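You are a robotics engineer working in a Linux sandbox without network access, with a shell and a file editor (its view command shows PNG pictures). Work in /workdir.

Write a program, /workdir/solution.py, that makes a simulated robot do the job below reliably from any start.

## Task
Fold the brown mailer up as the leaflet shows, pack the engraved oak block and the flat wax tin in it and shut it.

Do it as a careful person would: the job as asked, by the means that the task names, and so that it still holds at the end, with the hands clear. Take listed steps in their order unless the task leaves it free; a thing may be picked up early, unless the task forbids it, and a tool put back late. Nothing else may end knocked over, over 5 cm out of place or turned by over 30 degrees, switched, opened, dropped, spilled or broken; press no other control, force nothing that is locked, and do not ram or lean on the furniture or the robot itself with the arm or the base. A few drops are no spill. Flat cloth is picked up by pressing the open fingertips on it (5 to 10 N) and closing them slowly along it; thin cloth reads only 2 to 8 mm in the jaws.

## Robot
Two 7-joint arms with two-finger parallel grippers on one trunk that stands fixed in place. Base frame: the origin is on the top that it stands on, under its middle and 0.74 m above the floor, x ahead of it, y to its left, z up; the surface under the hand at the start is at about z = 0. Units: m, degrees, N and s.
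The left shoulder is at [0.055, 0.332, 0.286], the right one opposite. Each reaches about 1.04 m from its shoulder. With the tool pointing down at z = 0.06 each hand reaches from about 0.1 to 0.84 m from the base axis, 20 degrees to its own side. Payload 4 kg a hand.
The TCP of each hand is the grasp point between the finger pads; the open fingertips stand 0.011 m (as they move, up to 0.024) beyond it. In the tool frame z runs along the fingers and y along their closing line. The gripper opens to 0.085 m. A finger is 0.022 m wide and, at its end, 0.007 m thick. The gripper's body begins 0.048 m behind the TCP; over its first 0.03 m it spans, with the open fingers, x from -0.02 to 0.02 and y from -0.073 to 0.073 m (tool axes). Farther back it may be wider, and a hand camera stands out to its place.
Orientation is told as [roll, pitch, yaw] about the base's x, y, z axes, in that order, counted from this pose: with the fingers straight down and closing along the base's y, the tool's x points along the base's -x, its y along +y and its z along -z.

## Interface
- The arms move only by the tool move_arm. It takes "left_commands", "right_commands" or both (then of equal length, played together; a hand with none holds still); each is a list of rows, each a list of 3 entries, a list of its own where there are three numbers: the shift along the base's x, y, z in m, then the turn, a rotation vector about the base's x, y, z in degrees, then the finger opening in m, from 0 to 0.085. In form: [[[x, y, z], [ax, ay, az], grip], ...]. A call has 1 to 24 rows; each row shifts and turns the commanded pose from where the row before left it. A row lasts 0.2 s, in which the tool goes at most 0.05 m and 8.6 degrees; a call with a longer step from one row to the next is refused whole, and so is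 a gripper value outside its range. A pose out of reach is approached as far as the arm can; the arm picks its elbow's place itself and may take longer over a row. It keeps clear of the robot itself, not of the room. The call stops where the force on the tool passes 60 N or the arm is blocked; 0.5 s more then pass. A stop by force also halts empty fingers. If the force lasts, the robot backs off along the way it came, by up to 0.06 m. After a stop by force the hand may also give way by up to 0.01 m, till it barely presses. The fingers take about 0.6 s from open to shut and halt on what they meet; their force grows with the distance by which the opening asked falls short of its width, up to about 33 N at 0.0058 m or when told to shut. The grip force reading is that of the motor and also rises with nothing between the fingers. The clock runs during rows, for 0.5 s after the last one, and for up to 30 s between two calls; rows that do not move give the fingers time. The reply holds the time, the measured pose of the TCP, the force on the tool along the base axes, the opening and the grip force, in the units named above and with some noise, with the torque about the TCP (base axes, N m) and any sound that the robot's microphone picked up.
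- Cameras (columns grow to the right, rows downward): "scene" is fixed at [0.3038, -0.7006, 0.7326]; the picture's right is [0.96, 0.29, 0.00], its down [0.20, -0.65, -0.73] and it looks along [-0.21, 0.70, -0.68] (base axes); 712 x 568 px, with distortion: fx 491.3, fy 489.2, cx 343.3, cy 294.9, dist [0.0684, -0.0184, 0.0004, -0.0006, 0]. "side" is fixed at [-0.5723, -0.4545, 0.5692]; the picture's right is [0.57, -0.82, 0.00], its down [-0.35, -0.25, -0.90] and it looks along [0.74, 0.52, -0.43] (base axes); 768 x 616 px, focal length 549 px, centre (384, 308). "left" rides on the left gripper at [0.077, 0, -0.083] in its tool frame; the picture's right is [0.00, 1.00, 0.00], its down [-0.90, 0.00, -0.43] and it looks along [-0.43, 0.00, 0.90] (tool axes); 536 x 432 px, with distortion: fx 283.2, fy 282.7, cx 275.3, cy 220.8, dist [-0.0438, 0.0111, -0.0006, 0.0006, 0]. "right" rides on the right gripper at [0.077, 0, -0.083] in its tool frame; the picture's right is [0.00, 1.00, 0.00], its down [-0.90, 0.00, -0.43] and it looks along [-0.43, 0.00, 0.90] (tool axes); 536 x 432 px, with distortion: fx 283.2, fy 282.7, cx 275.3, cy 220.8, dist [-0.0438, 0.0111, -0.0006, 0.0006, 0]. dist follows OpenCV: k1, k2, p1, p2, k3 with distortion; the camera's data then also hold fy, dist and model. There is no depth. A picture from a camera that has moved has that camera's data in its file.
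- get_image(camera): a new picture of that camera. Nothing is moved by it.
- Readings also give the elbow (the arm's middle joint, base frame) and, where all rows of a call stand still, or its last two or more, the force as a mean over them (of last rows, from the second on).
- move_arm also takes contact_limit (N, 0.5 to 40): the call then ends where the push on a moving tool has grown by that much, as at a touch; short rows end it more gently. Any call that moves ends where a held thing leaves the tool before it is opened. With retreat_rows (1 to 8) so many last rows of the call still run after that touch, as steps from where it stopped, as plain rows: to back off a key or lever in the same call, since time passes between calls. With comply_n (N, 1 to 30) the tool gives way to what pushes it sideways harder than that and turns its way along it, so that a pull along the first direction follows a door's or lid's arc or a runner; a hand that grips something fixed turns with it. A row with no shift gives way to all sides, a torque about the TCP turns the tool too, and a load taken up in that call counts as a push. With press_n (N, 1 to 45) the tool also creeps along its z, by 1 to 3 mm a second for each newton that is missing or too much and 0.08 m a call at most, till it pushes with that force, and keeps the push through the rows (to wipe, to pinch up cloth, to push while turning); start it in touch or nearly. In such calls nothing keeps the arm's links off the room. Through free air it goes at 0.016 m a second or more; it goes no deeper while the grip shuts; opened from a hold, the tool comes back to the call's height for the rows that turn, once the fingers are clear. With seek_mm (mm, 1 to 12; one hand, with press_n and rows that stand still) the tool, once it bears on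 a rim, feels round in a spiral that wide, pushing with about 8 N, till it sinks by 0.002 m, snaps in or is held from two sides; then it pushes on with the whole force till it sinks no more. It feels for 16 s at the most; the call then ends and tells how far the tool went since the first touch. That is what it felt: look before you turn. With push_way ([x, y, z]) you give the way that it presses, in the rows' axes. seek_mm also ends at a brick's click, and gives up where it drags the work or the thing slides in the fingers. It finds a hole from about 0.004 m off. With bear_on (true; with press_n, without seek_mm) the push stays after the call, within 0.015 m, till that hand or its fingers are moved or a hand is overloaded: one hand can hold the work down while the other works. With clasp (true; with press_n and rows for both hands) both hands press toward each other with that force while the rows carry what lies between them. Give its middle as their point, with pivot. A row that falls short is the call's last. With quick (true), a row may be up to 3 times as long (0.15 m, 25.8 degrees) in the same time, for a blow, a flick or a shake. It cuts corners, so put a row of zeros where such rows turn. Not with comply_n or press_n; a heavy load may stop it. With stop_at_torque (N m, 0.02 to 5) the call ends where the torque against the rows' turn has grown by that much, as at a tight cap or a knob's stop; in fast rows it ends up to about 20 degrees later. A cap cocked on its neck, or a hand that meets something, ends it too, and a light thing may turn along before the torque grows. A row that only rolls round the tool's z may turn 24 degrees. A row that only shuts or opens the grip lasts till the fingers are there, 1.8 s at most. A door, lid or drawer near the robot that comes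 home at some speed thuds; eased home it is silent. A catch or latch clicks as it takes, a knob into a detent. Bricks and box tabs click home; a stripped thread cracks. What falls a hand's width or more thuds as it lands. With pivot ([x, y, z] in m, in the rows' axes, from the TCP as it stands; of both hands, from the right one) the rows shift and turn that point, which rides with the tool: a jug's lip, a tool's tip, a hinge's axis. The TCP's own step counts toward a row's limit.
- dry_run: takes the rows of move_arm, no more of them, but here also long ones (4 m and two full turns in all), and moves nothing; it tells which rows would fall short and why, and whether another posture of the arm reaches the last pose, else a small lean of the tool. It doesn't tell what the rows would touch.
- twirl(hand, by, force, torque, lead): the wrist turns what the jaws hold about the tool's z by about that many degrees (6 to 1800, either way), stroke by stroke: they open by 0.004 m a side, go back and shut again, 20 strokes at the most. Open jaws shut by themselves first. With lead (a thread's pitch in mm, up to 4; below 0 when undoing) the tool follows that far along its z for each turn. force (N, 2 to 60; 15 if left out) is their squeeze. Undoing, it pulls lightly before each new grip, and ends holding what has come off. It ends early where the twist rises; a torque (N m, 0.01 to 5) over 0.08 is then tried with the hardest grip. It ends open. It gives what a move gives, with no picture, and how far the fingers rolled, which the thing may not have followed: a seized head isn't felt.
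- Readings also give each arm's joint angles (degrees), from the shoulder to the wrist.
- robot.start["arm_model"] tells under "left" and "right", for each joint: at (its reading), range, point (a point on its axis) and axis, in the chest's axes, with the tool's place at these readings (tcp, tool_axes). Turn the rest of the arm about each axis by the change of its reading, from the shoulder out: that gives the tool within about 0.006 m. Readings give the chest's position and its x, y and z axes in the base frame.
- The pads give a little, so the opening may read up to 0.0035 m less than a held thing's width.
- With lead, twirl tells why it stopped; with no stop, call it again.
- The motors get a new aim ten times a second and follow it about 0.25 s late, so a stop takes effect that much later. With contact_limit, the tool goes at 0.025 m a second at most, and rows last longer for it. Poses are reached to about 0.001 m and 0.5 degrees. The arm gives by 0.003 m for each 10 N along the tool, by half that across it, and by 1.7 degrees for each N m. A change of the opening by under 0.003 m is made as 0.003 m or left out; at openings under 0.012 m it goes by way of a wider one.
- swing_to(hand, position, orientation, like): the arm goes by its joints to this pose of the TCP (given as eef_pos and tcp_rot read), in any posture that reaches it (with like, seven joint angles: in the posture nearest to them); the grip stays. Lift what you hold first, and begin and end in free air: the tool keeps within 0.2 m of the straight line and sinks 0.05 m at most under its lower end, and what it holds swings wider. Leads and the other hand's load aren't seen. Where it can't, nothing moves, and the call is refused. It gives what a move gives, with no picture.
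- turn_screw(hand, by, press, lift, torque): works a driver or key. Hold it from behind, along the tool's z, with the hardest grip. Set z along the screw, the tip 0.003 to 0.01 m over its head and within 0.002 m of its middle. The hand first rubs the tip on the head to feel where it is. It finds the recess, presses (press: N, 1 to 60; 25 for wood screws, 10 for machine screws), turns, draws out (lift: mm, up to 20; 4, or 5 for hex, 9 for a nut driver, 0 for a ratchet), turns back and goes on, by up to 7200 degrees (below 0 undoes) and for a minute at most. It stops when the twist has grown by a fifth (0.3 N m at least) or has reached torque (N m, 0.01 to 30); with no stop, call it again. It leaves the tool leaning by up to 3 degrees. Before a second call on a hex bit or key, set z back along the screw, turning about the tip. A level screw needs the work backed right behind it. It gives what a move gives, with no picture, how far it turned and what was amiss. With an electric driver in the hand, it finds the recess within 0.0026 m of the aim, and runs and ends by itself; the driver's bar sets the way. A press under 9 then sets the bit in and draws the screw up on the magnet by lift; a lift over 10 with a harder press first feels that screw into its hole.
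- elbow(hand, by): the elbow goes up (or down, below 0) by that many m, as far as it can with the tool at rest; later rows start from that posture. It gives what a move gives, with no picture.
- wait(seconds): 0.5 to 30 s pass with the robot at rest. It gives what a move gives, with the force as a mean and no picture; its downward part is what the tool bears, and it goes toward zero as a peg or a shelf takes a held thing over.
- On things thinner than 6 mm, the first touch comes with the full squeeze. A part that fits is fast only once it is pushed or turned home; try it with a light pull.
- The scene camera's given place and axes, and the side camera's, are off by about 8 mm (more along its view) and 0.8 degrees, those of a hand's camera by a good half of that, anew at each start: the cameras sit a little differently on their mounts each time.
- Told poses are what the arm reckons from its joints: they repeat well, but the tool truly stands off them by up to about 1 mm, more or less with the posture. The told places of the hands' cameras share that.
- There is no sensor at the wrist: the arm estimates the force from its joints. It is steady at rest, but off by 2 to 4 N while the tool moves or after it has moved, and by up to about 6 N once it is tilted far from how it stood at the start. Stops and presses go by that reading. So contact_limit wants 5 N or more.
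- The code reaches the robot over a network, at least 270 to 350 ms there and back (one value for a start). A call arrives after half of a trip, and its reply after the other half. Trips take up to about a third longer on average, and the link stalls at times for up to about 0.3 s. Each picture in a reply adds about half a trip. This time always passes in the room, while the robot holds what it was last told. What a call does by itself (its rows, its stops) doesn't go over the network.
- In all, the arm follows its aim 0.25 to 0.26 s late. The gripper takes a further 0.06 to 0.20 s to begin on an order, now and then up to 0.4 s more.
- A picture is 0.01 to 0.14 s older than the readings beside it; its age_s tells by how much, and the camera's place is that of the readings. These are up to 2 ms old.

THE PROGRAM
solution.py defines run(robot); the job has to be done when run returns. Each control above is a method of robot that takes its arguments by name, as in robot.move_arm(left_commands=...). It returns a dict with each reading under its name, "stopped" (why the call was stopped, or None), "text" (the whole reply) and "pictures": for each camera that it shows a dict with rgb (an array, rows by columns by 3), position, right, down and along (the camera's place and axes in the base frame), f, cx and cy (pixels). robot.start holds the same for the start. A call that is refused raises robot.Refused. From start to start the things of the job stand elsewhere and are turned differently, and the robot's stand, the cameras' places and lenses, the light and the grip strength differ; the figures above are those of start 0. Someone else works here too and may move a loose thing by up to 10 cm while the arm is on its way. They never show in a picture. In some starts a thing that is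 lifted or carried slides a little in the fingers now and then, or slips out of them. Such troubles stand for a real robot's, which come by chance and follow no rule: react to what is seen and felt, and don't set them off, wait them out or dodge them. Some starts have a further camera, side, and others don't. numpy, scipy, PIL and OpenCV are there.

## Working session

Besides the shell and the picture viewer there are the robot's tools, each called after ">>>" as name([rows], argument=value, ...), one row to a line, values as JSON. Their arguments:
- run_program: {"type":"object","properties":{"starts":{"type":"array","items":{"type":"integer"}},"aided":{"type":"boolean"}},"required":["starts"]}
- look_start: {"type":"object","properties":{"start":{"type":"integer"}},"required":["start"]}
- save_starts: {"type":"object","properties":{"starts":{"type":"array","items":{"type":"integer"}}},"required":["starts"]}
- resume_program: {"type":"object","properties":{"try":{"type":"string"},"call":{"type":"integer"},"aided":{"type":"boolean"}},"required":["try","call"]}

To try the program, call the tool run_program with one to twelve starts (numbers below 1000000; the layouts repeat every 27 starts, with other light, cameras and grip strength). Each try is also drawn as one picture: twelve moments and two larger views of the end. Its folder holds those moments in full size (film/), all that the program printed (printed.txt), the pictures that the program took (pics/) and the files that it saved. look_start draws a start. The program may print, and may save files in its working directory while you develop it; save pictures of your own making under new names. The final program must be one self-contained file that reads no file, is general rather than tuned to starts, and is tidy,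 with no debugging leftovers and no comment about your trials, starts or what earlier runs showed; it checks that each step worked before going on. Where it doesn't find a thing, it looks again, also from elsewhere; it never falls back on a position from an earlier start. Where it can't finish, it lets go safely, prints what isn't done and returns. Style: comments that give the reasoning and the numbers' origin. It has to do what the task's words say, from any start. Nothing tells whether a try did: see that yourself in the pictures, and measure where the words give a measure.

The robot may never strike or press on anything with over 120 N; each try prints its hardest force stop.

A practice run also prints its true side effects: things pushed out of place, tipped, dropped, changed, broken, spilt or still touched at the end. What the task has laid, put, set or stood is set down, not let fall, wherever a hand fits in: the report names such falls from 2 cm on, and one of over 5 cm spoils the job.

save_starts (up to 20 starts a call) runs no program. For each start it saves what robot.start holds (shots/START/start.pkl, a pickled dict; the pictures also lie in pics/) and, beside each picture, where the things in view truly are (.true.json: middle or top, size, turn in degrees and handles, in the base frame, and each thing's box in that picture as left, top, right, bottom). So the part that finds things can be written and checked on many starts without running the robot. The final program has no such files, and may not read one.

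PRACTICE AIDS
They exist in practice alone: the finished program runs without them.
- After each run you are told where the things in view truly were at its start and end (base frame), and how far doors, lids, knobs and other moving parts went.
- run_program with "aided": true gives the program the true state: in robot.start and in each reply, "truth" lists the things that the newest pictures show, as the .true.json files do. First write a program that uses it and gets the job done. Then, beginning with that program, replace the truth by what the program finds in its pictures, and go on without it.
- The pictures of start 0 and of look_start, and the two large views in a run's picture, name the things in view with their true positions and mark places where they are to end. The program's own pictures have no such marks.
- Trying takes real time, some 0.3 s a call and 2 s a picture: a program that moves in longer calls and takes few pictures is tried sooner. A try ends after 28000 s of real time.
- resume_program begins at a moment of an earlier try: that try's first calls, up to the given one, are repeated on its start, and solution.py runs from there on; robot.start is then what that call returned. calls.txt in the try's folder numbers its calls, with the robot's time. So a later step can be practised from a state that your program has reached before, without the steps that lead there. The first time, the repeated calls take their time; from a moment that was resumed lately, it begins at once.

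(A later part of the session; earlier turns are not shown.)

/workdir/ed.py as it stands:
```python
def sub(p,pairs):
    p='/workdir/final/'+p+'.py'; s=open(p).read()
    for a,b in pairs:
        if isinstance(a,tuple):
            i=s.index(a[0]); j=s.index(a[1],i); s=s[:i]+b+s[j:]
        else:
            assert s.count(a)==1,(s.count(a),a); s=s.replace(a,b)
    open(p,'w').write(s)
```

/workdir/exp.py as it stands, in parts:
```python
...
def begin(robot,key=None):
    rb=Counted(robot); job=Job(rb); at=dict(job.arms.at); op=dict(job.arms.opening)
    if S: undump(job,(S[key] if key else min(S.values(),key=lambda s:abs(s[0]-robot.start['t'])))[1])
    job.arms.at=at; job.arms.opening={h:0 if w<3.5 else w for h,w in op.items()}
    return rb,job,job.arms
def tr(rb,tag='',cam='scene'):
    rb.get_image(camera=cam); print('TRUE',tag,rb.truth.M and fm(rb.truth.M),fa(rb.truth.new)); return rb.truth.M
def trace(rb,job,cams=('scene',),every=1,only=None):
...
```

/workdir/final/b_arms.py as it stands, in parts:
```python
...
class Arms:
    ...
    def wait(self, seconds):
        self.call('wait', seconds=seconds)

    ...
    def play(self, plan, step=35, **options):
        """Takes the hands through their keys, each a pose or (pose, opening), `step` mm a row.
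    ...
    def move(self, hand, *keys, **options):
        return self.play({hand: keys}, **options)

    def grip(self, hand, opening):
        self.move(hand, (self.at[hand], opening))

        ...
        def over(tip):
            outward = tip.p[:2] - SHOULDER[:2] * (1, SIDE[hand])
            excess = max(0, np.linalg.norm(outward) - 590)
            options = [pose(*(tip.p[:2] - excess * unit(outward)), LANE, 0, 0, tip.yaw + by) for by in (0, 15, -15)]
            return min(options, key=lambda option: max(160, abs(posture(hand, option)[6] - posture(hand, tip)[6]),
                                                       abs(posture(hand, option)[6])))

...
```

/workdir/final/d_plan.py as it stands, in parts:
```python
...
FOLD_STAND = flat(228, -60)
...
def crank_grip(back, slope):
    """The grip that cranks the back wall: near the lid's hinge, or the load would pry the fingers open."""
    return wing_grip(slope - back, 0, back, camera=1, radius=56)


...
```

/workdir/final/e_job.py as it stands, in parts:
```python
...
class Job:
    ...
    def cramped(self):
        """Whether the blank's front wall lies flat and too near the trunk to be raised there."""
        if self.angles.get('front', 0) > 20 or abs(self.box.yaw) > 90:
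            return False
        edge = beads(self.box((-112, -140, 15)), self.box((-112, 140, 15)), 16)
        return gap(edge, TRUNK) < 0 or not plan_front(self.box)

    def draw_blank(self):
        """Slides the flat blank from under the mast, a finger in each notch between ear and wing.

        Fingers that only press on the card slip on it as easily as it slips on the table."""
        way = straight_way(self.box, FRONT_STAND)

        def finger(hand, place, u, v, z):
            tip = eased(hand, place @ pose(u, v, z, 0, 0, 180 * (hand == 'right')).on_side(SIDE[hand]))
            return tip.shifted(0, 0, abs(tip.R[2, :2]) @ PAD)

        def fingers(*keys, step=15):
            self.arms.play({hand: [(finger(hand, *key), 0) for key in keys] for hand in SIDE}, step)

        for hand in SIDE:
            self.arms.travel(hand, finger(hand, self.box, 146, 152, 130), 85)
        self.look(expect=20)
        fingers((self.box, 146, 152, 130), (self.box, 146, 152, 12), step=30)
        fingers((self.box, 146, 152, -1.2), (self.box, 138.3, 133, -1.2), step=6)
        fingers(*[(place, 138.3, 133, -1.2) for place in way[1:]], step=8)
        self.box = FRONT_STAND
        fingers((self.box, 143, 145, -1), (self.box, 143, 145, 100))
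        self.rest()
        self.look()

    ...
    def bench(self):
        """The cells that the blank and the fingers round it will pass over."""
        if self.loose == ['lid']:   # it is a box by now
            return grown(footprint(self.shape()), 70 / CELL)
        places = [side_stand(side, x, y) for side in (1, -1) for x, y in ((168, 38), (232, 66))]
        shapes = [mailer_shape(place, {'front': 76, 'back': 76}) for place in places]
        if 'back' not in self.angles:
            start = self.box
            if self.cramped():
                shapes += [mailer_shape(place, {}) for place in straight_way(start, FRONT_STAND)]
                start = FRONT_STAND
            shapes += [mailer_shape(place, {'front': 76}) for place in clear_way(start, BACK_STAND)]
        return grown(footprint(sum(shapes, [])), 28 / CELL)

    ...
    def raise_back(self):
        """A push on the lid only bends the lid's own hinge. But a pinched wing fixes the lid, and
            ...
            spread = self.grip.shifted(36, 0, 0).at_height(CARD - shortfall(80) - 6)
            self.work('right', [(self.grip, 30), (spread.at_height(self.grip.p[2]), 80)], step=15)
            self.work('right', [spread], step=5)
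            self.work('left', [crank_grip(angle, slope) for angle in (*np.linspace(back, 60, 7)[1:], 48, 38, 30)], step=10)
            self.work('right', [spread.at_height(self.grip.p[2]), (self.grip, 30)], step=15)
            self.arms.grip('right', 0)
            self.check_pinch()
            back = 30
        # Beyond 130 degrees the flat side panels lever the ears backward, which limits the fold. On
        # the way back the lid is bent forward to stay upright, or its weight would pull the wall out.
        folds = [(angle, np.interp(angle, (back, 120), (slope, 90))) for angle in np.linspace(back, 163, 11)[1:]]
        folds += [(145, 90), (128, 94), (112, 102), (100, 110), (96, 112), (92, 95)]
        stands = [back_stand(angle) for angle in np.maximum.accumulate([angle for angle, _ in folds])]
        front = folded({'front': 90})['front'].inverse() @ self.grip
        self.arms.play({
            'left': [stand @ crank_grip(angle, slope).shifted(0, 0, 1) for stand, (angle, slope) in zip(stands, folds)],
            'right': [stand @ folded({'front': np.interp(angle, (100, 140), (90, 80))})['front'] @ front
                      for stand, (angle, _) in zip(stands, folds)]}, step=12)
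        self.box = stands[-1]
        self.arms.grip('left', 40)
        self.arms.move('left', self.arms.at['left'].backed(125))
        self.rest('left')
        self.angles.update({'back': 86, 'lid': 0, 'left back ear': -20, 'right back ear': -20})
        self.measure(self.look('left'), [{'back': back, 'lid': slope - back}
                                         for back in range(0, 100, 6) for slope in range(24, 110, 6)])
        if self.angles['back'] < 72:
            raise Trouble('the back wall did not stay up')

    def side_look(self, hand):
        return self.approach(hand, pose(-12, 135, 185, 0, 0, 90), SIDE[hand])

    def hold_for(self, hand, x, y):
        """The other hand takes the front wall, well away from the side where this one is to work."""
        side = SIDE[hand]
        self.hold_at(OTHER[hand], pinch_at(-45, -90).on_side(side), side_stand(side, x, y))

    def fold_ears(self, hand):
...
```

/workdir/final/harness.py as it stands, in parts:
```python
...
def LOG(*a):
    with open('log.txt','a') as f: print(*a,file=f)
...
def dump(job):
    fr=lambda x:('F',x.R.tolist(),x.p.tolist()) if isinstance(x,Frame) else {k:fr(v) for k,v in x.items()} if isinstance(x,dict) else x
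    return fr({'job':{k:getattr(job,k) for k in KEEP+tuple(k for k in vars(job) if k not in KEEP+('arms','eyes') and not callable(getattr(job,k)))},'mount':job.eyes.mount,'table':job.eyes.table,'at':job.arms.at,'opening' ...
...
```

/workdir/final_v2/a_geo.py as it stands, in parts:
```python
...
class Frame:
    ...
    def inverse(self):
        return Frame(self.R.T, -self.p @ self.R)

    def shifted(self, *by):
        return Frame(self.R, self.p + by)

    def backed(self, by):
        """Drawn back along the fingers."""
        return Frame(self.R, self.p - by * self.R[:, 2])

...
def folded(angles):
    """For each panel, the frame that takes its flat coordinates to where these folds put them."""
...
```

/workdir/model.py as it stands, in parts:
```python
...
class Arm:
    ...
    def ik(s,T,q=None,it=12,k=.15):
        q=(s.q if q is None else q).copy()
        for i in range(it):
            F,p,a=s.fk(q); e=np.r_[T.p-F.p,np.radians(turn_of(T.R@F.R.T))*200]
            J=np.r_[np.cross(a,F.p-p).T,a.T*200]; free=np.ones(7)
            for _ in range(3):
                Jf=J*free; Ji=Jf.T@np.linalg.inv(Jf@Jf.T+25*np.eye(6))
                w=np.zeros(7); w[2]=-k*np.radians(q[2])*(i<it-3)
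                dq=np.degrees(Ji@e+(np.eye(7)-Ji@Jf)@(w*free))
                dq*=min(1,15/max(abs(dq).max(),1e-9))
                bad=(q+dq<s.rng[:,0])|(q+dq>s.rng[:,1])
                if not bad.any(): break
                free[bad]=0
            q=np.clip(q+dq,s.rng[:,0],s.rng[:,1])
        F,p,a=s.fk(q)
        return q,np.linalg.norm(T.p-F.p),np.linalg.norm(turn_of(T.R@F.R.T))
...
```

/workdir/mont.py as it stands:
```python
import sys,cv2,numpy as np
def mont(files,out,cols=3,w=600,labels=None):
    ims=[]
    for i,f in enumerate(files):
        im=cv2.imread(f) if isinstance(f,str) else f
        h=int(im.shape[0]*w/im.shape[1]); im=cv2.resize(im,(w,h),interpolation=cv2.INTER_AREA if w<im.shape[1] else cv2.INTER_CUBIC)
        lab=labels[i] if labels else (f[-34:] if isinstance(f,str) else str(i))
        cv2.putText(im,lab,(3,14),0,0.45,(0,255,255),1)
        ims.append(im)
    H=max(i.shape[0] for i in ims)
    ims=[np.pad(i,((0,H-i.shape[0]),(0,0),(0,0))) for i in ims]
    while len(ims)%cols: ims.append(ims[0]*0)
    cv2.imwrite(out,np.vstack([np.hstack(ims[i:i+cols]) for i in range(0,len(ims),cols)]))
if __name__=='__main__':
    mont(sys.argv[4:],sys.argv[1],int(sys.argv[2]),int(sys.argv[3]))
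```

View /workdir/v/m.png

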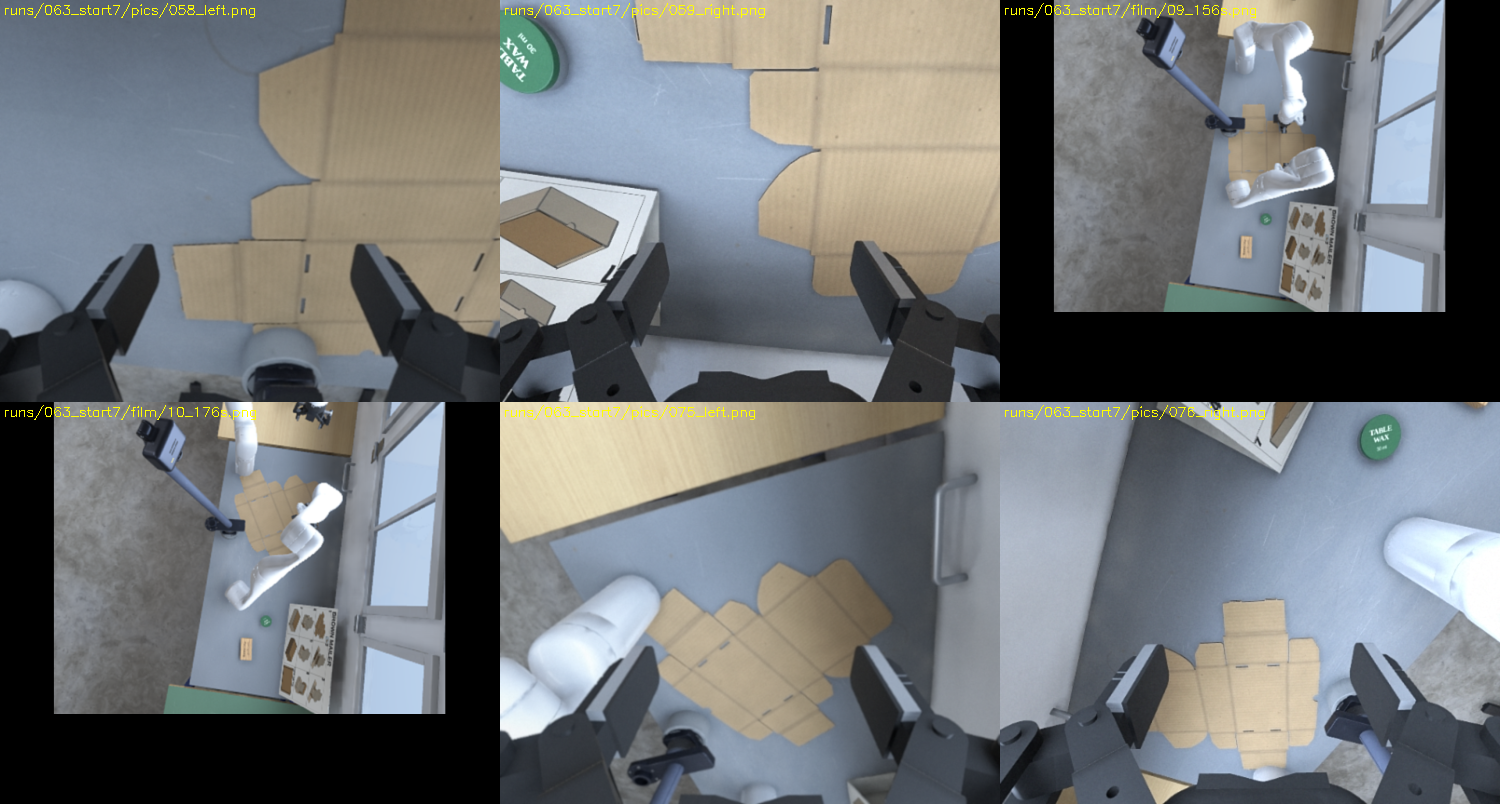

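```bash
cd /workdir && python3 - <<'E'
from ed import sub
sub('e_job',[(("        # Beyond 130 degrees","        self.arms.grip('left', 40)\n        self.arms.move('left', self.arms.at['left'].backed(125))"),
'''        front = folded({'front': 90})['front'].inverse() @ self.grip

        def crank(folds, stands):
            """The front wall is held a little open while the lid comes over."""
            self.arms.play({
                'left': [stand @ crank_grip(*fold).shifted(0, 0, 1) for stand, fold in zip(stands, folds)],
                'right': [stand @ folded({'front': np.interp(angle, (100, 140), (90, 80))})['front'] @ front
                          for stand, (angle, _) in zip(stands, folds)]}, step=12)
            self.box = stands[-1]

        # Beyond 130 degrees the flat side panels lever the ears backward, which limits the fold. On
        # the way back the lid is bent forward to stay upright, or its weight would pull the wall out.
        angles = np.linspace(back, 163, 11)[1:]
        crank([(angle, np.interp(angle, (back, 120), (slope, 90))) for angle in angles], list(map(back_stand, angles)))
        self.arms.wait(4)
        crank([(145, 90), (128, 94), (112, 102), (102, 110), (98, 114)], [FOLD_STAND] * 5)
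        self.arms.wait(3)
        crank([(90, 92)], [FOLD_STAND])
'''),
("""self.angles.update({'back': 86, 'lid': 0, 'left back ear': -20, 'right back ear': -20})""","""self.angles.update({'back': 78, 'lid': 0, 'left back ear': -9, 'right back ear': -9})"""),
("""        if self.cramped():
            self.draw_blank()
        plan = plan_front""","""        for _ in range(3):
            if self.cramped():
                self.draw_blank()
        plan = plan_front"""),
("fingers((self.box, 146, 152, -1.2), (self.box, 138.3, 133, -1.2), step=6)","fingers((self.box, 146, 152, -2), (self.box, 138.3, 133, -2), step=6)"),
("(place, 138.3, 133, -1.2)","(place, 138.3, 133, -2)")])
E
cat > x1.py <<'E'
def run(robot):
    rb,job,a=begin(robot); job.holder=None
    try:
        job.raise_back()
    except Trouble as e: print(e)
    print(job.angles); tr(rb)
    pickle.dump((rb.t,dump(job)),open('state_3.pkl','wb')); LOG('== 3 call',rb.n)
    try:
        job.hold_for('right',205,54)
        trace(rb,job,('scene','right'),only=('back','lid','wing','front'))
        job.fold_ears('right')
    except Trouble as e: print(e)
    print(job.angles); tr(rb)
E
python3 exp.py x1.py 056_start13:2
```

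```text
(no output)
```

>>> resume_program(try="056_start13", call=60, aided=true)

```text
start 13: the program ran to its end; ended at 484 s after 178 calls; force stops 0; side effects: sample mailer front is still touched; picture: runs/064_start13/film.png
truly, at the start (base frame, m): brown mailer middle [0.171, 0.139, 0.002], turned 103.0 degrees; engraved oak block middle [0.059, -0.208, 0.01], turned 34.0 degrees; brown mailer inside top [0.167, 0.139, 0.003], turned 103.0 degrees; flat wax tin middle [0.314, 0.508, 0.01], turned 35.0 degrees; brown mailer left front ear middle [0.292, 0.037, 0.002], turned to -0.0 degrees (shut 90.0, open 0.0); brown mailer left wall top middle [0.211, -0.03, 0.002], turned to 0.0 degrees (shut 90.0, open 0.0); brown mailer left outer wall middle [0.203, 0.006, 0.002], turned to 0.0 degrees (shut 90.0, open 0.0); brown mailer left inner wall middle [0.22, -0.065, 0.002], turned to 0.0 degrees (shut 90.0, open 0.0); brown mailer front wall middle [0.263, 0.162, 0.002], turned to 0.0 degrees (shut 90.0, open 0.0); brown mailer left back ear middle [0.109, -0.006, 0.002], turned to 0.0 degrees (shut 90.0, open 0.0); brown mailer right front ear middle [0.232, 0.285, 0.002], turned to -0.0 degrees (shut 90.0, open 0.0); brown mailer back wall middle [0.078, 0.117, 0.002], turned to -0.0 degrees (shut 90.0, open 0.0); brown mailer right outer wall middle [0.139, 0.273, 0.002], turned to 0.0 degrees (shut 90.0, open 0.0); brown mailer left lid wing middle [0.014, -0.018, 0.002], turned to 0.0 degrees (shut 90.0, open 0.0); brown mailer right wall top middle [0.13, 0.309, 0.002], turned to 0.0 degrees (shut 90.0, open 0.0)
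truly, at the end (base frame, m): brown mailer middle [0.232, 0.068, 0.002], turned -90.0 degrees; engraved oak block middle [0.162, 0.57, 0.01], turned 45.0 degrees; brown mailer inside top [0.236, 0.068, 0.003], turned -90.0 degrees; flat wax tin middle [0.314, 0.508, 0.01], turned 35.0 degrees; brown mailer front wall middle [0.17, 0.069, 0.035], turned to 89.8 degrees (shut 90.0, open 0.0); brown mailer left front ear middle [0.17, 0.196, 0.034], turned to -0.0 degrees (shut 90.0, open 0.0); brown mailer left outer wall middle [0.232, 0.205, 0.002], turned to 0.8 degrees (shut 90.0, open 0.0); brown mailer back wall middle [0.306, 0.068, 0.033], turned to 67.6 degrees (shut 90.0, open 0.0); brown mailer right lid wing middle [0.333, -0.04, 0.126], turned to 48.7 degrees (shut 90.0, open 0.0); brown mailer right front ear middle [0.198, -0.034, 0.035], turned to 83.7 degrees (shut 90.0, open 0.0); brown mailer left wall top middle [0.232, 0.242, 0.002], turned to 0.0 degrees (shut 90.0, open 0.0); brown mailer left back ear middle [0.31, 0.195, 0.029], turned to -10.5 degrees (shut 90.0, open 0.0); brown mailer right back ear middle [0.281, -0.038, 0.042], turned to 76.7 degrees (shut 90.0, open 0.0); brown mailer left inner wall middle [0.232, 0.278, 0.002], turned to -0.0 degrees (shut 90.0, open 0.0); brown mailer right outer wall middle [0.232, -0.069, 0.002], turned to -1.0 degrees (shut 90.0, open 0.0); brown mailer lid middle [0.349, 0.069, 0.116], turned to -7.2 degrees (shut 90.0, open 0.0)
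truly, parts that move: brown mailer left front ear turns from 90 (shut) to 0 (open) degrees: -0 at the start, -0 to -0 on the way, -0 at the end; brown mailer left wall top turns from 90 (shut) to 0 (open) degrees: 0 at the start, 0 to 0 on the way, 0 at the end; brown mailer left outer wall turns from 90 (shut) to 0 (open) degrees: 0 at the start, 0 to 2.1 on the way, 0.8 at the end; brown mailer left inner wall turns from 90 (shut) to 0 (open) degrees: 0 at the start, 0 to 0 on the way, -0 at the end; brown mailer front wall turns from 90 (shut) to 0 (open) degrees: 0 at the start, 0 to 103.8 on the way, 89.8 at the end; brown mailer left back ear turns from 90 (shut) to 0 (open) degrees: 0 at the start, -24.7 to 0.1 on the way, -10.5 at the end; brown mailer right front ear turns from 90 (shut) to 0 (open) degrees: -0 at the start, -0 to 144 on the way, 83.7 at the end; brown mailer back wall turns from 90 (shut) to 0 (open) degrees: -0 at the start, -0.6 to 146.7 on the way, 67.6 at the end
{'front': np.float64(90.10705130433597), 'lid': -6, 'back': 84, 'left back ear': -9, 'right back ear': -9}
TRUE  (228.6,-59.6,0.0) front=90 back=80 lbe=-11 rbe=-11
{'front': np.float64(88.68844280915222), 'lid': np.float64(-2.3628046483366245), 'back': np.float64(76.33673488253956), 'left back ear': -9, 'right back ear': 85, 'right front ear': 85}
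TRUE  (232.2,68.2,0.0) front=90 back=68 rw=49 rfe=84 lbe=-10 rbe=77 lid=-7
```

```bash
cd /workdir && R=runs/064_start13; cut -c1-220 $R/log.txt; python3 mont.py v/m.png 4 400 $R/k{13,14,15,16,17,18,19,20}_scene.png $R/k{15,16,17,18}_right.png
```

```text
== 3 call 46
1 c62 l[-62  43   6] F[ 1 -2  5] g3 (205.2,56.0,0.0) back=79 front=90 lbe=-11 rbe=-11
2 c65 l[-62  43   6] F[ 1 -2  5] g3 (205.2,56.0,0.0) back=79 front=90 lbe=-11 rbe=-11
3 c68 l[-62  43   6] F[ 1 -2  5] g3 (205.2,56.0,0.0) back=79 front=90 lbe=-11 rbe=-11
4 c71 l[-62  43   6] F[ 1 -2  5] g3 (205.2,56.0,0.0) back=79 front=90 lbe=-11 rbe=-11
5 c74 l[-62  43   6] F[ 1 -2  5] g3 (205.2,56.0,0.0) back=79 front=90 lbe=-11 rbe=-11
6 c77 l[-62  43   6] F[ 1 -2  5] g3 (205.2,56.0,0.0) back=79 front=90 lbe=-11 rbe=-11
7 c80 l[-62  43   6] F[ 1 -2  5] g3 (205.2,56.0,0.0) back=79 front=90 lbe=-11 rbe=-11
8 c83 l[-62  43   6] F[ 1 -2  5] g3 (205.2,56.0,0.0) back=79 front=90 lbe=-11 rbe=-11
9 c89 l[-62  43   6] F[ 1 -1  5] g3 r[ -12 -137  185] F[-1  1  0] g0 (205.2,56.0,0.0) back=79 front=90 lbe=-11
10 c93 l[-62  42   5] F[ 1 -2  4] g3 r[ -87 -146   32] F[0 0 0] g0 (205.4,56.0,0.0) back=79 front=90 lbe=-11 rbe=-11
11 c96 l[-62  42   5] F[ 2 -2  5] g3 r[ -76 -146   32] F[0 0 0] g0 (205.2,56.0,0.0) back=79 front=90 lbe=-11 rbe=-11
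12 c99 l[-61  42   5] F[ 2 -2  2] g3 r[ -58 -147   32] F[-2  0  1] g0 (206.6,57.2,1.0) back=79 front=90 lbe=-11 rbe=-11 rfe=23
13 c102 l[-61  42   5] F[ 1 -1  3] g3 r[ -34 -134   32] F[-2  0  0] g0 (206.2,57.4,1.0) back=79 front=90 lbe=-11 rbe=-11 rfe=58
14 c105 l[-61  43   5] F[ 0 -2  4] g3 r[ -20 -116   32] F[-3 -1  1] g0 (205.6,57.0,1.0) back=78 front=90 lbe=-11 rbe=-11 rfe=88
15 c108 l[-62  42   5] F[ 0 -2  4] g3 r[-15 -95  32] F[-1 -2  0] g0 (205.6,56.4,0.0) back=78 front=90 lbe=-11 rbe=-11 rfe=113
16 c111 l[-61  43   5] F[ 0 -2  2] g3 r[-26 -73  32] F[ 0 -1  0] g0 (205.2,56.0,0.0) back=78 front=90 lid=-3 rbe=-11 rfe=143
17 c115 l[-61  43   5] F[ 0 -2  2] g3 r[-15 -95  32] F[-1  2  0] g0 (205.2,56.0,0.0) back=78 front=90 lbe=-11 rbe=-11 rfe=114
18 c118 l[-61  43   5] F[ 1 -2  2] g3 r[ -17 -115   32] F[-1  1 -1] g0 (205.4,56.0,0.0) back=78 front=90 lbe=-11 rbe=-11 rfe=90
19 c121 l[-61  43   5] F[ 1 -2  2] g3 r[ -16 -137   32] F[-1  1  0] g0 (205.4,56.0,0.0) back=78 front=90 lbe=-11 rbe=-11 rfe=84
20 c124 l[-61  43   5] F[ 1 -2  3] g3 r[ -10 -141  101] F[0 1 0] g0 (205.4,56.0,0.0) back=77 front=90 lbe=-11 rbe=-11 rfe=84
21 c127 l[-62  43   6] F[ 0 -3  3] g3 r[  60 -212  100] F[ 0  2 -2] g0 (195.2,52.2,0.0) back=77 front=90 lbe=-11 rbe=-11 rfe=84
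22 c130 l[-61  42   5] F[ 2 -1  3] g3 r[ 120 -202   59] F[-1  1  0] g0 (167.4,40.0,0.0) back=77 front=90 lbe=-11 rbe=-11 rfe=84
23 c133 l[-62  42   5] F[ 2 -1  3] g3 r[ 120 -186   18] F[1 1 0] g0 (167.4,40.0,0.0) back=77 front=90 lbe=-11 rbe=-11 rfe=84
24 c136 l[-62  42   5] F[ 1 -1  2] g3 r[ 121 -125   16] F[ 1  1 -1] g0 (167.4,40.0,0.0) back=77 front=90 lbe=-11 rbe=-11 rfe=84
25 c139 l[-61  43   5] F[ 0 -1  2] g3 r[  98 -136   18] F[ 0  2 -2] g0 (187.8,49.6,0.0) back=76 front=90 lbe=-11 rbe=-11 rfe=84
26 c142 l[-61  43   5] F[-3 -1  3] g3 r[  78 -143   20] F[ 0  0 -2] g0 (206.6,56.6,0.0) back=79 front=90 lbe=-11 rfe=84
27 c145 l[-61  43   5] F[-2 -1  3] g3 r[  56 -142   24] F[ 2  2 -2] g0 (224.4,63.8,-1.0) back=89 front=90 lbe=-11 rbe=24 rfe=84
28 c148 l[-61  43   6] F[ 0 -1  3] g3 r[  32 -133   28] F[1 0 0] g0 (231.4,67.8,0.0) back=90 front=90 lbe=-11 rbe=56 rfe=84
29 c151 l[-62  43   7] F[ 0  8 12] g4 r[  14 -127   31] F[ 0 -6 -1] g0 (231.8,76.0,3.0) back=93 front=92 lbe=-11 rbe=72 rfe=84 rw=32
30 c154 l[-61  43   7] F[ 0  7 12] g4 r[  10 -106   32] F[ 0 -5 -1] g0 (233.0,76.0,4.0) back=90 front=92 lid=-6 rbe=97 rfe=84 rw=88
31 c157 l[-62  43   6] F[-1  1  6] g3 r[ 27 -74  32] F[-1  0  0] g0 (233.2,70.4,1.0) back=68 front=90 lid=-7 rbe=131 rfe=84 rw=62
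32 c161 l[-61  43   5] F[-1  1  6] g3 r[ 17 -97  33] F[-1  1  0] g0 (232.2,69.4,1.0) back=68 front=90 lid=-7 rbe=106 rfe=84 rw=62
33 c164 l[-62  42   5] F[-1  0  5] g3 r[  19 -115   31] F[-1  0  0] g0 (232.4,68.8,0.0) back=68 front=90 lbe=-10 rbe=87 rfe=84 rw=49
34 c167 l[-62  42   5] F[-1  0  5] g3 r[   0 -142   40] F[-1  0  0] g0 (232.4,68.6,0.0) back=68 front=90 lbe=-10 rbe=77 rfe=84 rw=49
35 c170 l[-62  42   5] F[-1  0  4] g3 r[ -11 -153  130] F[ 0  0 -1] g0 (232.2,68.6,0.0) back=68 front=90 lbe=-10 rbe=77 rfe=84 rw=49
36 c174 l[-62  43   5] F[-1  0  4] g3 (232.2,68.2,0.0) back=68 front=90 lbe=-10 lid=-7 rbe=77 rfe=84
```

View /workdir/v/m.png

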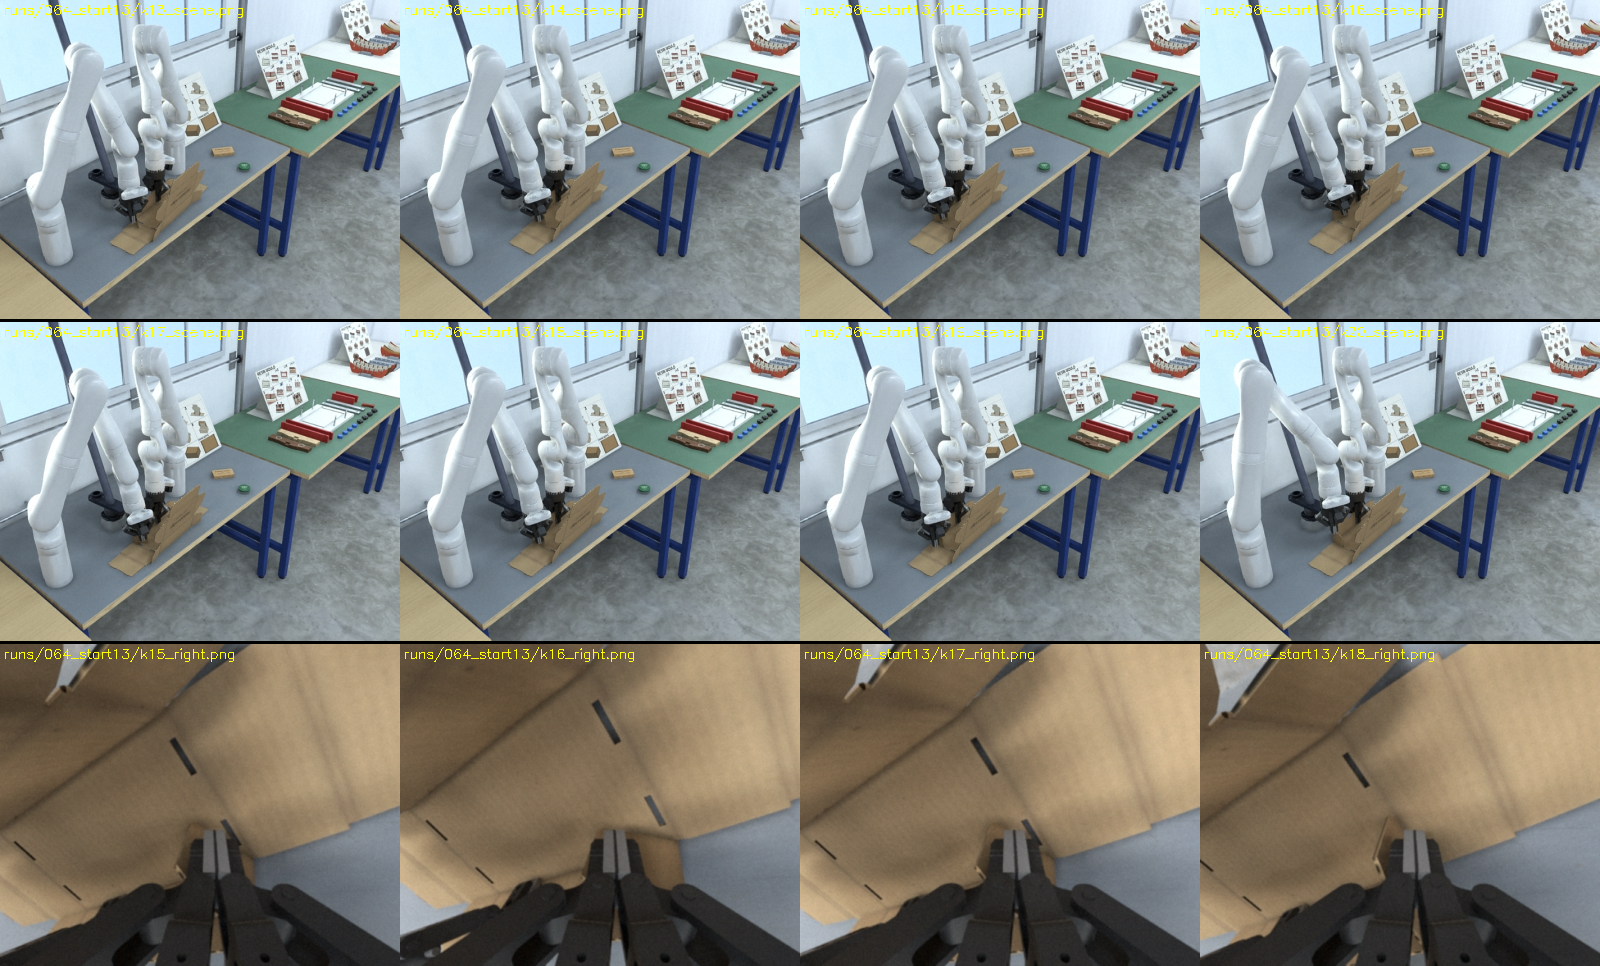

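```bash
cd /workdir && ls runs | tr '\n' ' '; echo; for r in 030 031 032 033 034; do echo "== $r"; grep -h "TRUE\|back" runs/${r}_start0/printed.txt | cut -c1-230 | tail -8; done
```

```text
003_start0 004_start18 005_start18 006_start18 007_start18 008_start18 009_start18 010_start18 011_start18 012_start18 013_start22 014_start22 015_start0 016_start0 017_start0 017_start18 017_start26 017_start27 018_start0 019_start0 020_start0 021_start0 022_start0 023_start0 024_start0 025_start0 026_start0 027_start0 028_start0 029_start0 030_start0 031_start0 032_start0 033_start0 034_start0 035_start0 036_start0 037_start0 038_start0 039_start0 040_start0 041_start0 042_start0 043_start0 044_start0 045_start0 046_start0 047_start0 048_start3 048_start4 048_start7 048_start8 049_start4 050_start28 050_start32 050_start33 050_start37 050_start38 050_start41 050_start45 050_start49 051_start0 051_start13 051_start2 051_start5 052_start0 053_start13 054_start0 055_start5 056_start0 056_start13 056_start5 056_start7 057_start7 058_start13 059_start13 060_start13 061_start13 062_start13 063_start0 063_start13 063_start7 064_start13 
== 030
TRUE (90, 23, 22) (array([232.4, -65.6]), 0, 'z', 0.002, 'tilt', 0) back=85 bearL=90 fearL=90 front=90 innerL=13 lid=-41 outerL=90 topL=28
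TRUE (91, 46, 44) (array([232.4, -65.6]), 0, 'z', 0.002, 'tilt', 0) back=85 bearL=89 fearL=90 front=89 innerL=12 lid=-41 outerL=88 topL=78
TRUE (91, 70, 68) (array([232.4, -65.6]), 0, 'z', 0.002, 'tilt', 0) back=85 bearL=90 fearL=90 front=89 innerL=39 lid=-41 outerL=90 topL=94
TRUE (91, 80, 78) (array([232.2, -65.2]), 0, 'z', 0.002, 'tilt', 0) back=86 bearL=90 fearL=90 front=89 innerL=55 lid=-42 outerL=90 topL=98
TRUE (91, 87, 85) (array([232.2, -64. ]), 0, 'z', 0.002, 'tilt', 0) back=86 bearL=90 fearL=90 front=90 innerL=65 lid=-42 outerL=89 topL=97
TRUE pinched (array([232.2, -64. ]), 0, 'z', 0.002, 'tilt', 0) back=86 bearL=90 fearL=90 front=90 innerL=68 lid=-42 outerL=89 topL=95
TRUE free (array([232.2, -65.2]), 0, 'z', 0.002, 'tilt', 0) back=85 bearL=84 fearL=86 front=89 innerL=44 lid=-42 outerL=50 topL=56
TRUE free (array([232.2, -65.2]), 0, 'z', 0.002, 'tilt', 0) back=85 bearL=84 fearL=86 front=89 innerL=44 lid=-42 outerL=50 topL=56
== 031
TRUE open (array([232.2, -65.2]), 0, 'z', 0.002, 'tilt', 0) back=86 bearL=89 fearL=90 front=89 innerL=46 lid=-42 outerL=89 topL=95
TRUE deep (array([232.2, -65. ]), 0, 'z', 0.002, 'tilt', 0) back=86 bearL=90 fearL=90 front=89 innerL=56 lid=-42 outerL=89 topL=98
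TRUE 30 (array([232.2, -65.8]), 0, 'z', 0.002, 'tilt', 0) back=86 bearL=90 bearR=-39 fearL=90 front=89 innerL=70 outerL=89 topL=91
TRUE 24 (array([232.2, -65.4]), 0, 'z', 0.002, 'tilt', 0) back=86 bearL=89 bearR=-39 fearL=90 front=89 innerL=84 outerL=89 topL=83
TRUE 18 (array([232.2, -65.2]), 0, 'z', 0.002, 'tilt', 0) back=86 bearL=90 bearR=-39 fearL=90 front=89 innerL=98 outerL=89 topL=74
TRUE 0 (array([232.2, -65.2]), 0, 'z', 0.002, 'tilt', 0) back=86 bearL=90 bearR=-39 fearL=90 front=89 innerL=107 outerL=90 topL=73
TRUE pinched (array([232.2, -65.2]), 0, 'z', 0.002, 'tilt', 0) back=86 bearL=90 bearR=-39 fearL=90 front=89 innerL=107 outerL=90 topL=73
TRUE free (array([232.2, -65.2]), 0, 'z', 0.002, 'tilt', 0) back=86 bearL=90 bearR=-39 fearL=90 front=89 innerL=102 outerL=90 topL=77
== 032
TRUE down (array([233.4,  65.6]), 0, 'z', 0.003, 'tilt', 1) back=91 bearR=86 fearR=84 front=90 innerL=98 innerR=8 lid=-40 outerL=90 outerR=16 topL=82 topR=9 wingR=-1
TRUE (90, 23, 22) (array([232.8,  66.6]), 0, 'z', 0.002, 'tilt', 0) back=91 bearR=90 fearR=90 front=90 innerL=98 innerR=12 lid=-40 outerL=90 outerR=90 topL=82 topR=28 wingR=-1
TRUE (91, 70, 68) (array([233.2,  66. ]), 0, 'z', 0.002, 'tilt', 0) back=91 bearR=90 fearL=90 fearR=90 front=90 innerL=98 innerR=36 outerL=90 outerR=89 topL=82 topR=98 wingR=-1
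TRUE pinched (array([232.2,  65. ]), 0, 'z', 0.002, 'tilt', 0) back=91 bearR=90 fearR=90 front=90 innerL=98 innerR=109 lid=-41 outerL=90 outerR=90 topL=82 topR=71 wingR=-1
TRUE free (array([232.2,  65.2]), 0, 'z', 0.002, 'tilt', 0) back=91 bearR=90 fearR=90 front=90 innerL=98 innerR=101 lid=-41 outerL=90 outerR=90 topL=82 topR=78 wingR=-1
TRUE seat (array([232.4,  65.2]), 0, 'z', 0.002, 'tilt', 0) back=91 bearR=90 fearL=90 fearR=90 front=90 innerL=98 innerR=98 outerL=90 outerR=90 topL=82 topR=81 wingR=-1
TRUE seated (array([232.2,  65. ]), 0, 'z', 0.002, 'tilt', 0) back=91 bearR=90 fearR=90 front=90 innerL=98 innerR=98 lid=-41 outerL=90 outerR=90 topL=82 topR=81 wingR=-1
TRUE end (array([232.2,  65.2]), 0, 'z', 0.002, 'tilt', 0) back=90 bearR=90 fearR=90 front=90 innerL=98 innerR=98 lid=-41 outerL=90 outerR=90 topL=82 topR=81 wingR=-1
== 033
TRUE pushed (array([231.8,   0.4]), 0, 'z', 0.002, 'tilt', 1) back=91 bearL=90 fearR=90 front=91 innerL=98 innerR=98 lid=14 outerL=90 outerR=90 topL=82 wingR=-1
TRUE free (array([231.8,   0.8]), 0, 'z', 0.002, 'tilt', 0) back=91 bearL=90 fearR=90 front=90 innerL=98 innerR=98 outerL=90 outerR=90 topL=82 topR=81
TRUE packed (array([231.8,   0.8]), 0, 'z', 0.002, 'tilt', 0) back=91 bearR=90 fearR=90 front=90 innerR=98 outerR=90 topR=81 wingR=-1
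TRUE packed (array([231.8,   0.8]), 0, 'z', 0.002, 'tilt', 0) back=91 bearR=90 fearR=90 front=90 innerR=98 outerR=90 topR=81 wingR=-1
TRUE  (array([231.8,   0.8]), 0, 'z', 0.002, 'tilt', 0) back=91 bearR=90 fearR=90 front=90 innerR=98 outerR=90 topR=81 wingR=-1
TRUE pinched (array([231.8,   0.8]), 0, 'z', 0.002, 'tilt', 0) back=91 bearR=90 fearR=90 front=90 innerR=98 outerR=90 topR=81 wingR=-1
TRUE rolled (array([231.8,   0.8]), 0, 'z', 0.002, 'tilt', 0) back=91 bearR=90 fearR=90 front=90 innerR=98 outerR=90 topR=81 wingR=-1
TRUE free (array([231.8,   0.8]), 0, 'z', 0.002, 'tilt', 0) back=91 bearR=90 fearR=90 front=90 innerR=98 outerR=90 topR=81 wingR=-1
== 034
TRUE  (array([231.8,   0.8]), 0, 'z', 0.002, 'tilt', 0) back=91 fearL=90 front=90 innerL=98 innerR=98 outerL=90 outerR=90 topL=82 topR=81
Traceback (most recent call last):
```

```bash
cd /workdir && for r in runs/05[0-5]*; do echo "== $r"; grep -h "back=" $r/log.txt 2>/dev/null | cut -c1-200 | tail -5; done; sed -n '/^BACK_EAR/,/^def tray/p' final_v1/d_plan.py
```

```text
== runs/050_start28
== runs/050_start32
== runs/050_start33
== runs/050_start37
== runs/050_start38
== runs/050_start41
== runs/050_start45
== runs/050_start49
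== runs/051_start0
  measured back=0 lid=0 | true back=-0 lid=0
  measured back=0 lid=0 | true back=-0 lid=0
== runs/051_start13
 look l 0s c196 t572 (232.2,-65.8,0.2) front=88 back=77 lid=-52 | err(-0.0,-2.8,0.2) true front=90 lfe=85 back=76 rbe=-38 lbe=81 lid=-47 tuck=-54
 look lr 1s c206 t592 (230.9,-64.9,0.1) front=75 back=77 lid=-51 | err(-1.7,-1.9,0.1) true front=75 lfe=85 back=76 rbe=-38 lbe=81 lid=-49 tuck=-54
 look r 0s c213 t611 (203.7,52.6,0.1) front=89 back=79 lid=-50 | err(-1.5,-2.4,0.1) true front=89 lfe=85 back=80 rbe=-32 lbe=81 lid=-49 tuck=-54
 look r 0s c227 t655 (232.0,67.0,-0.2) front=88 back=77 lid=-49 | err(-1.4,-1.8,-0.2) true front=89 lfe=85 rfe=83 back=77 rbe=78 lbe=81 lid=-49 tuck=-54
 look r 0s c232 t663 (231.6,65.8,-0.2) front=88 back=78 lid=-49 | err(-1.6,-1.4,-0.2) true front=89 lfe=85 rfe=83 back=78 rbe=78 lbe=81 lid=-49 tuck=-54
== runs/051_start2
  measured back=0 lid=0 | true back=-0 lid=0
  measured back=0 lid=0 | true back=-0 lid=0
== runs/051_start5
  measured back=8 lid=7 | true back=-0 lid=19
  measured back=8 lid=7 | true back=-0 lid=20
== runs/052_start0
== runs/053_start13
23 c74 l[-61  44   6] F[-1 -1  2] g3 r[  -1 -103   91] F[0 1 0] g40 (232.8,68.0,0.0) back=82 front=90 lbe=80 lfe=85 rbe=81 rfe=87 ri=71 ro=51 rt=35
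24 c77 l[-61  44   6] F[-1 -1  2] g3 r[  -1 -103   90] F[0 1 0] g0 (232.8,68.0,0.0) back=82 front=90 lbe=80 lfe=85 rbe=81 rfe=87 ri=71 ro=51 rt=35
25 c80 l[-61  44   6] F[-1 -1  2] g3 r[  -1 -100   76] F[-2  0  1] g0 (232.8,68.0,0.0) back=82 front=90 lbe=80 lfe=85 rbe=80 rfe=87 ri=78 ro=50 rt=38
26 c83 l[-61  44   6] F[-1 -1  0] g3 r[ -1 -98  72] F[-3  1 15] g0 (232.6,68.4,0.0) back=82 front=90 lbe=80 lfe=85 rbe=84 rfe=87 ri=78 ro=52 rt=38
27 c87 l[-61  44   6] F[-1 -1  2] g3 r[  -1 -100  131] F[-1  1 -1] g0 (232.6,68.0,0.0) back=83 front=90 lbe=80 lfe=85 rbe=81 rfe=87 ri=71 ro=51 rt=36
== runs/054_start0
12 c44 l[43 17 35] F[ 7 -1  3] g0 r[-23  22   5] F[-4  3 20] g0 (143.4,131.9,25.0) back=127 lid=-23 tuck=3
13 c46 l[35 15 33] F[14  1  4] g0 r[-23  22   5] F[-4  2 20] g0 (143.2,131.6,25.0) back=136 lbe=-2 lid=-39 rbe=-2 tuck=3
14 c59 l[32 16 30] F[16  1  6] g0 r[-23  22   5] F[-6  1 21] g0 (142.9,130.4,25.0) back=141 lbe=-12 lid=-48 rbe=-12 tuck=3
15 c61 l[29 16 28] F[19  1  9] g0 r[-23  23   5] F[-6  1 21] g0 (142.7,130.1,25.0) back=144 lbe=-21 lid=-54 rbe=-21 tuck=3
16 c63 l[25 15 27] F[19  0 11] g0 r[-21  22   5] F[-6  1 21] g0 (141.2,129.4,25.0) back=148 lbe=-30 lid=-60 rbe=-30 tuck=3
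== runs/055_start5
31 c98 l[152  16 201] F[ 1  0 -2] g0 r[-24  20   4] F[-3 -2 23] g0 (150.8,132.4,27.0) back=3 lid=23
32 c101 l[193  15 186] F[ 1  1 -1] g0 r[-24  20   4] F[-3 -2 23] g0 (150.8,132.4,27.0) back=3 lid=23
33 c104 l[228  16 162] F[0 0 0] g0 r[-24  20   4] F[-3 -2 23] g0 (150.8,132.4,27.0) back=3 lid=23
34 c107 l[301  15 150] F[ 0 -1 -1] g0 r[-24  20   4] F[-3 -2 23] g0 (150.8,132.4,27.0) back=3 lid=23
35 c111 r[-24  20   4] F[-3 -2 23] g0 (151.0,132.4,27.0) back=3 lid=23
BACK_EAR = [((x, y), pose(*key)) for x, y, *key in (
    (195, 50, 60, 210, 100, 14, 20, 70), (168, 38, 120, 200, 60, 3, 36, 100), (168, 38, 120, 185, 18, 0, 40, 100),
    (168, 38, 120, 122, 16, 0, 40, 100), (188, 47, 98, 134, 18, 0, 40, 98), (208, 55, 77, 142, 20, 3, 39, 92),
    (226, 63, 52, 143, 24, 7, 34, 78), (232, 66, 32, 132, 28, 8, 28, 62), (232, 66, 20, 113, 31, 5, 22, 60),
    (232, 66, 19, 93, 32, 2, 16, 60), (232, 66, 29, 69, 32, 0, 12, 60))]
# The path of the side panel's free end as its three creases fold together, with the opening: shut
# fingers lift it upright, then the inner finger rolls it over while the outer one backs the wall.
SIDE_WALL = [(pose(*key), opening) for *key, opening in (
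    (-9.5, 222.4, 30.3, 20, 31, 65, 0), (-9.2, 200.3, 61.9, 19, 29, 45, 0), (0, 173.3, 85.2, 16, 27, 25, 0),
    (0, 142.8, 103.8, 13, 25, 8, 0), (0, 107.5, 112.3, 10, 25, 0, 0), (0, 81.3, 104.3, 6, 25, 0, 20),
    (0, 78.5, 79.4, 6, 25, 0, 50), (0, 79, 53.6, 6, 25, 0, 66), (0, 80.6, 36.2, 4, 22, 0, 57),
    (0, 85.7, 28.7, 2, 17, 0, 45), (0, 86, 10, 0, 4, 0, 42))]


def tray(**angles):
```

```bash
cd /workdir && sed -n '/def raise_back/,/def side_look/p' final_v0/e_job.py; sed -n '/^BACK_LINE/,/^FRONT_EAR/p' final_v0/d_plan.py; grep -n "force\|measured\|== " runs/051_start13/log.txt | cut -c1-160 | head -20; grep -l "bearL=-3\|bearL=-4" runs/02*/printed.txt
```

```text
1:== 0 find the mailer, the block and the tin call 0 t 0.0
5:== 1 raise the front wall call 17 t 59.4
8:   call 29 move_arm: stopped in row 8 (left hand): the force on the tool changed by as much as was asked; the commanded pose now li []
10:   call 41 move_arm: stopped in row 4 (right hand): the force on the tool changed by as much as was asked; the commanded pose now l []
13:  measured front=75 | true front=75
14:== 2 raise the back wall call 60 t 176.2
20:   call 82 move_arm: stopped in row 4 (right hand): the force on the tool changed by as much as was asked; the commanded pose now l []
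23:  measured back=30 lid=25 | true back=33 lid=22
24:   call 105 move_arm: stopped in row 2 (right hand): the force on the tool passed its limit at 60 N (the readings are from after the []
32:   call 136 move_arm: stopped in row 4 (right hand): the force on the tool changed by as much as was asked; the commanded pose now l []
34:  measured back=88 lid=-58 | true back=86 lid=-45
35:== 3 fold in the left ears call 155 t 462.7
45:  measured lfe=85 | true lfe=85
46:  measured lbe=85 | true lbe=81
47:== 4 fold in the right ears call 196 t 571.9
53:  measured rfe=85 | true rfe=83
54:  measured rbe=85 | true rbe=78
55:== 5 roll the right wall over call 227 t 654.9
runs/025_start0/printed.txt
runs/026_start0/printed.txt
runs/027_start0/printed.txt
runs/028_start0/printed.txtsed: can't read final_v0/e_job.py: No such file or directory
sed: can't read final_v0/d_plan.py: No such file or directory
```

```bash
cd /workdir && ls final_v0 final_v1; sed -n '/def raise_back/,/def side_look/p' runs/051_start13/solution.py; sed -n '/^BACK_LINE/,/^FRONT_EAR/p' runs/051_start13/solution.py; grep -h "back=1[3-9]" -B1 runs/02[2-5]_start0/printed.txt | cut -c1-200 | tail -24
```

```text
final_v0:
a_geo.py
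b_arms.py
c_eyes.py
dbg.py

final_v1:
a_geo.py
b_arms.py
c_eyes.py
d_plan.py
dbg.py
e_job.py
    def raise_back(self):
        self.clear_bench()
        self.bring(BACK_STAND)
        press = pose(-25, BACK_LINE, CARD, -13, 0, 180)
        self.hold_down('right', press)
        self.loose = ['front']
        if self.angles.get('back', 0) + self.angles.get('lid', 0) < 35:
            self.lift_lid()
        # The leaning hand drives in under the lid and folds the wall over. Further than this, the
        # flat side walls would lever the ears far backward.
        inward = [pose(u, BACK_LINE, z, lean, 0, 0) for u, z, lean in (
            (285, 150, 0), (275, 60, 10), (235, 20, 22), (200, 12, 26), (180, 12, 31), (150, 26, 35), (120, 36, 35))]
        arc = [behind('back', angle, (HALF_DEPTH + 52, BACK_LINE), aim(np.interp(angle, (105, 165), (35, 28)), 0, 0))
               for angle in range(55, 166, 10)]
        self.arms.travel('left', self.box @ inward[0], 0)
        self.work('left', inward[1:4], step=25)
        self.work('left', inward[4:] + arc, step=10)
        self.arms.wait(5)
        self.work('left', arc[-2:2:-1] + [pose(u, BACK_LINE, z, lean, 0, 0) for u, z, lean in (
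            (120, 45, 33), (170, 45, 30), (235, 35, 20), (280, 45, 5), (285, 150, 0))], step=20)
        self.rest('left')
        self.work('right', [press.shifted(0, 0, 110)])
        self.rest()
        self.angles.update({'back': 80, 'lid': -30, 'left back ear': -20, 'right back ear': -20})
        self.loose = ['front', 'back', 'lid']
        self.measure(self.look(), [{'back': back, 'lid': lift - back}
                                   for back in range(0, 100, 8) for lift in range(24, 80, 6)])
        if self.angles['back'] < 62:
            raise Trouble('the back wall did not stay up')

    def side_look(self, hand):
BACK_LINE = 20.   # v of both hands at the back wall: it keeps the holder off the mast


def lid_edge(angle, radius, under, lean=0):
    """The side of the fingers on the tuck's cut edge, which is 248 from the back crease when flat."""
    R = aim(lean, 0, 180)
    edge = vec(HALF_DEPTH + radius * cosd(angle), BACK_LINE, 1.5 + radius * sind(angle))
    return Frame(R, edge - PAD[0] * R[:, 0] + under * R[:, 2])


# Round the front ear's crease, to 145 degrees.
FRONT_EAR = [pose(u, v, 32, 0, lean, 30) for u, v, lean in (
 r 127.3 [-25.3   1.    4.3] F [-4.4 -6.  19.4] g 0.0 q [81, 41, -7, 108, 24, 29, 97]  
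TRUE 145 (array([156. , 134.8]), 24, 'z', 0.002, 'tilt', 0) back=136 bearL=-4 bearR=-4 front=76 lid=-49 tuck=-1
--
 r 129.4 [-26.6   1.    4.3] F [-5.9 -5.5 19.7] g 0.0 q [81, 41, -7, 108, 24, 29, 97]  
TRUE 155 (array([154.6, 134.6]), 24, 'z', 0.002, 'tilt', 0) back=144 bearL=-20 bearR=-20 front=76 lid=-61 tuck=-1
--
 r 131.6 [-26.6   1.    4.3] F [-5.8 -5.3 19.8] g 0.0 q [81, 41, -7, 108, 24, 29, 97]  
TRUE 165 (array([154.6, 134.6]), 24, 'z', 0.002, 'tilt', 0) back=148 bearL=-32 bearR=-32 front=76 lid=-67 tuck=-1
--
 r 133.5 [-26.7   1.1   4.3] F [-6.2 -5.  19.9] g 0.0 q [81, 41, -7, 108, 24, 29, 97]  
TRUE 172 (array([154.6, 134.6]), 24, 'z', 0.002, 'tilt', 0) back=159 bearL=-70 bearR=-70 front=76 lid=-80 tuck=-1
TRUE held (array([154.4, 134.4]), 24, 'z', 0.002, 'tilt', 0) back=160 bearL=-74 bearR=-74 front=76 lid=-81 tuck=-1
```

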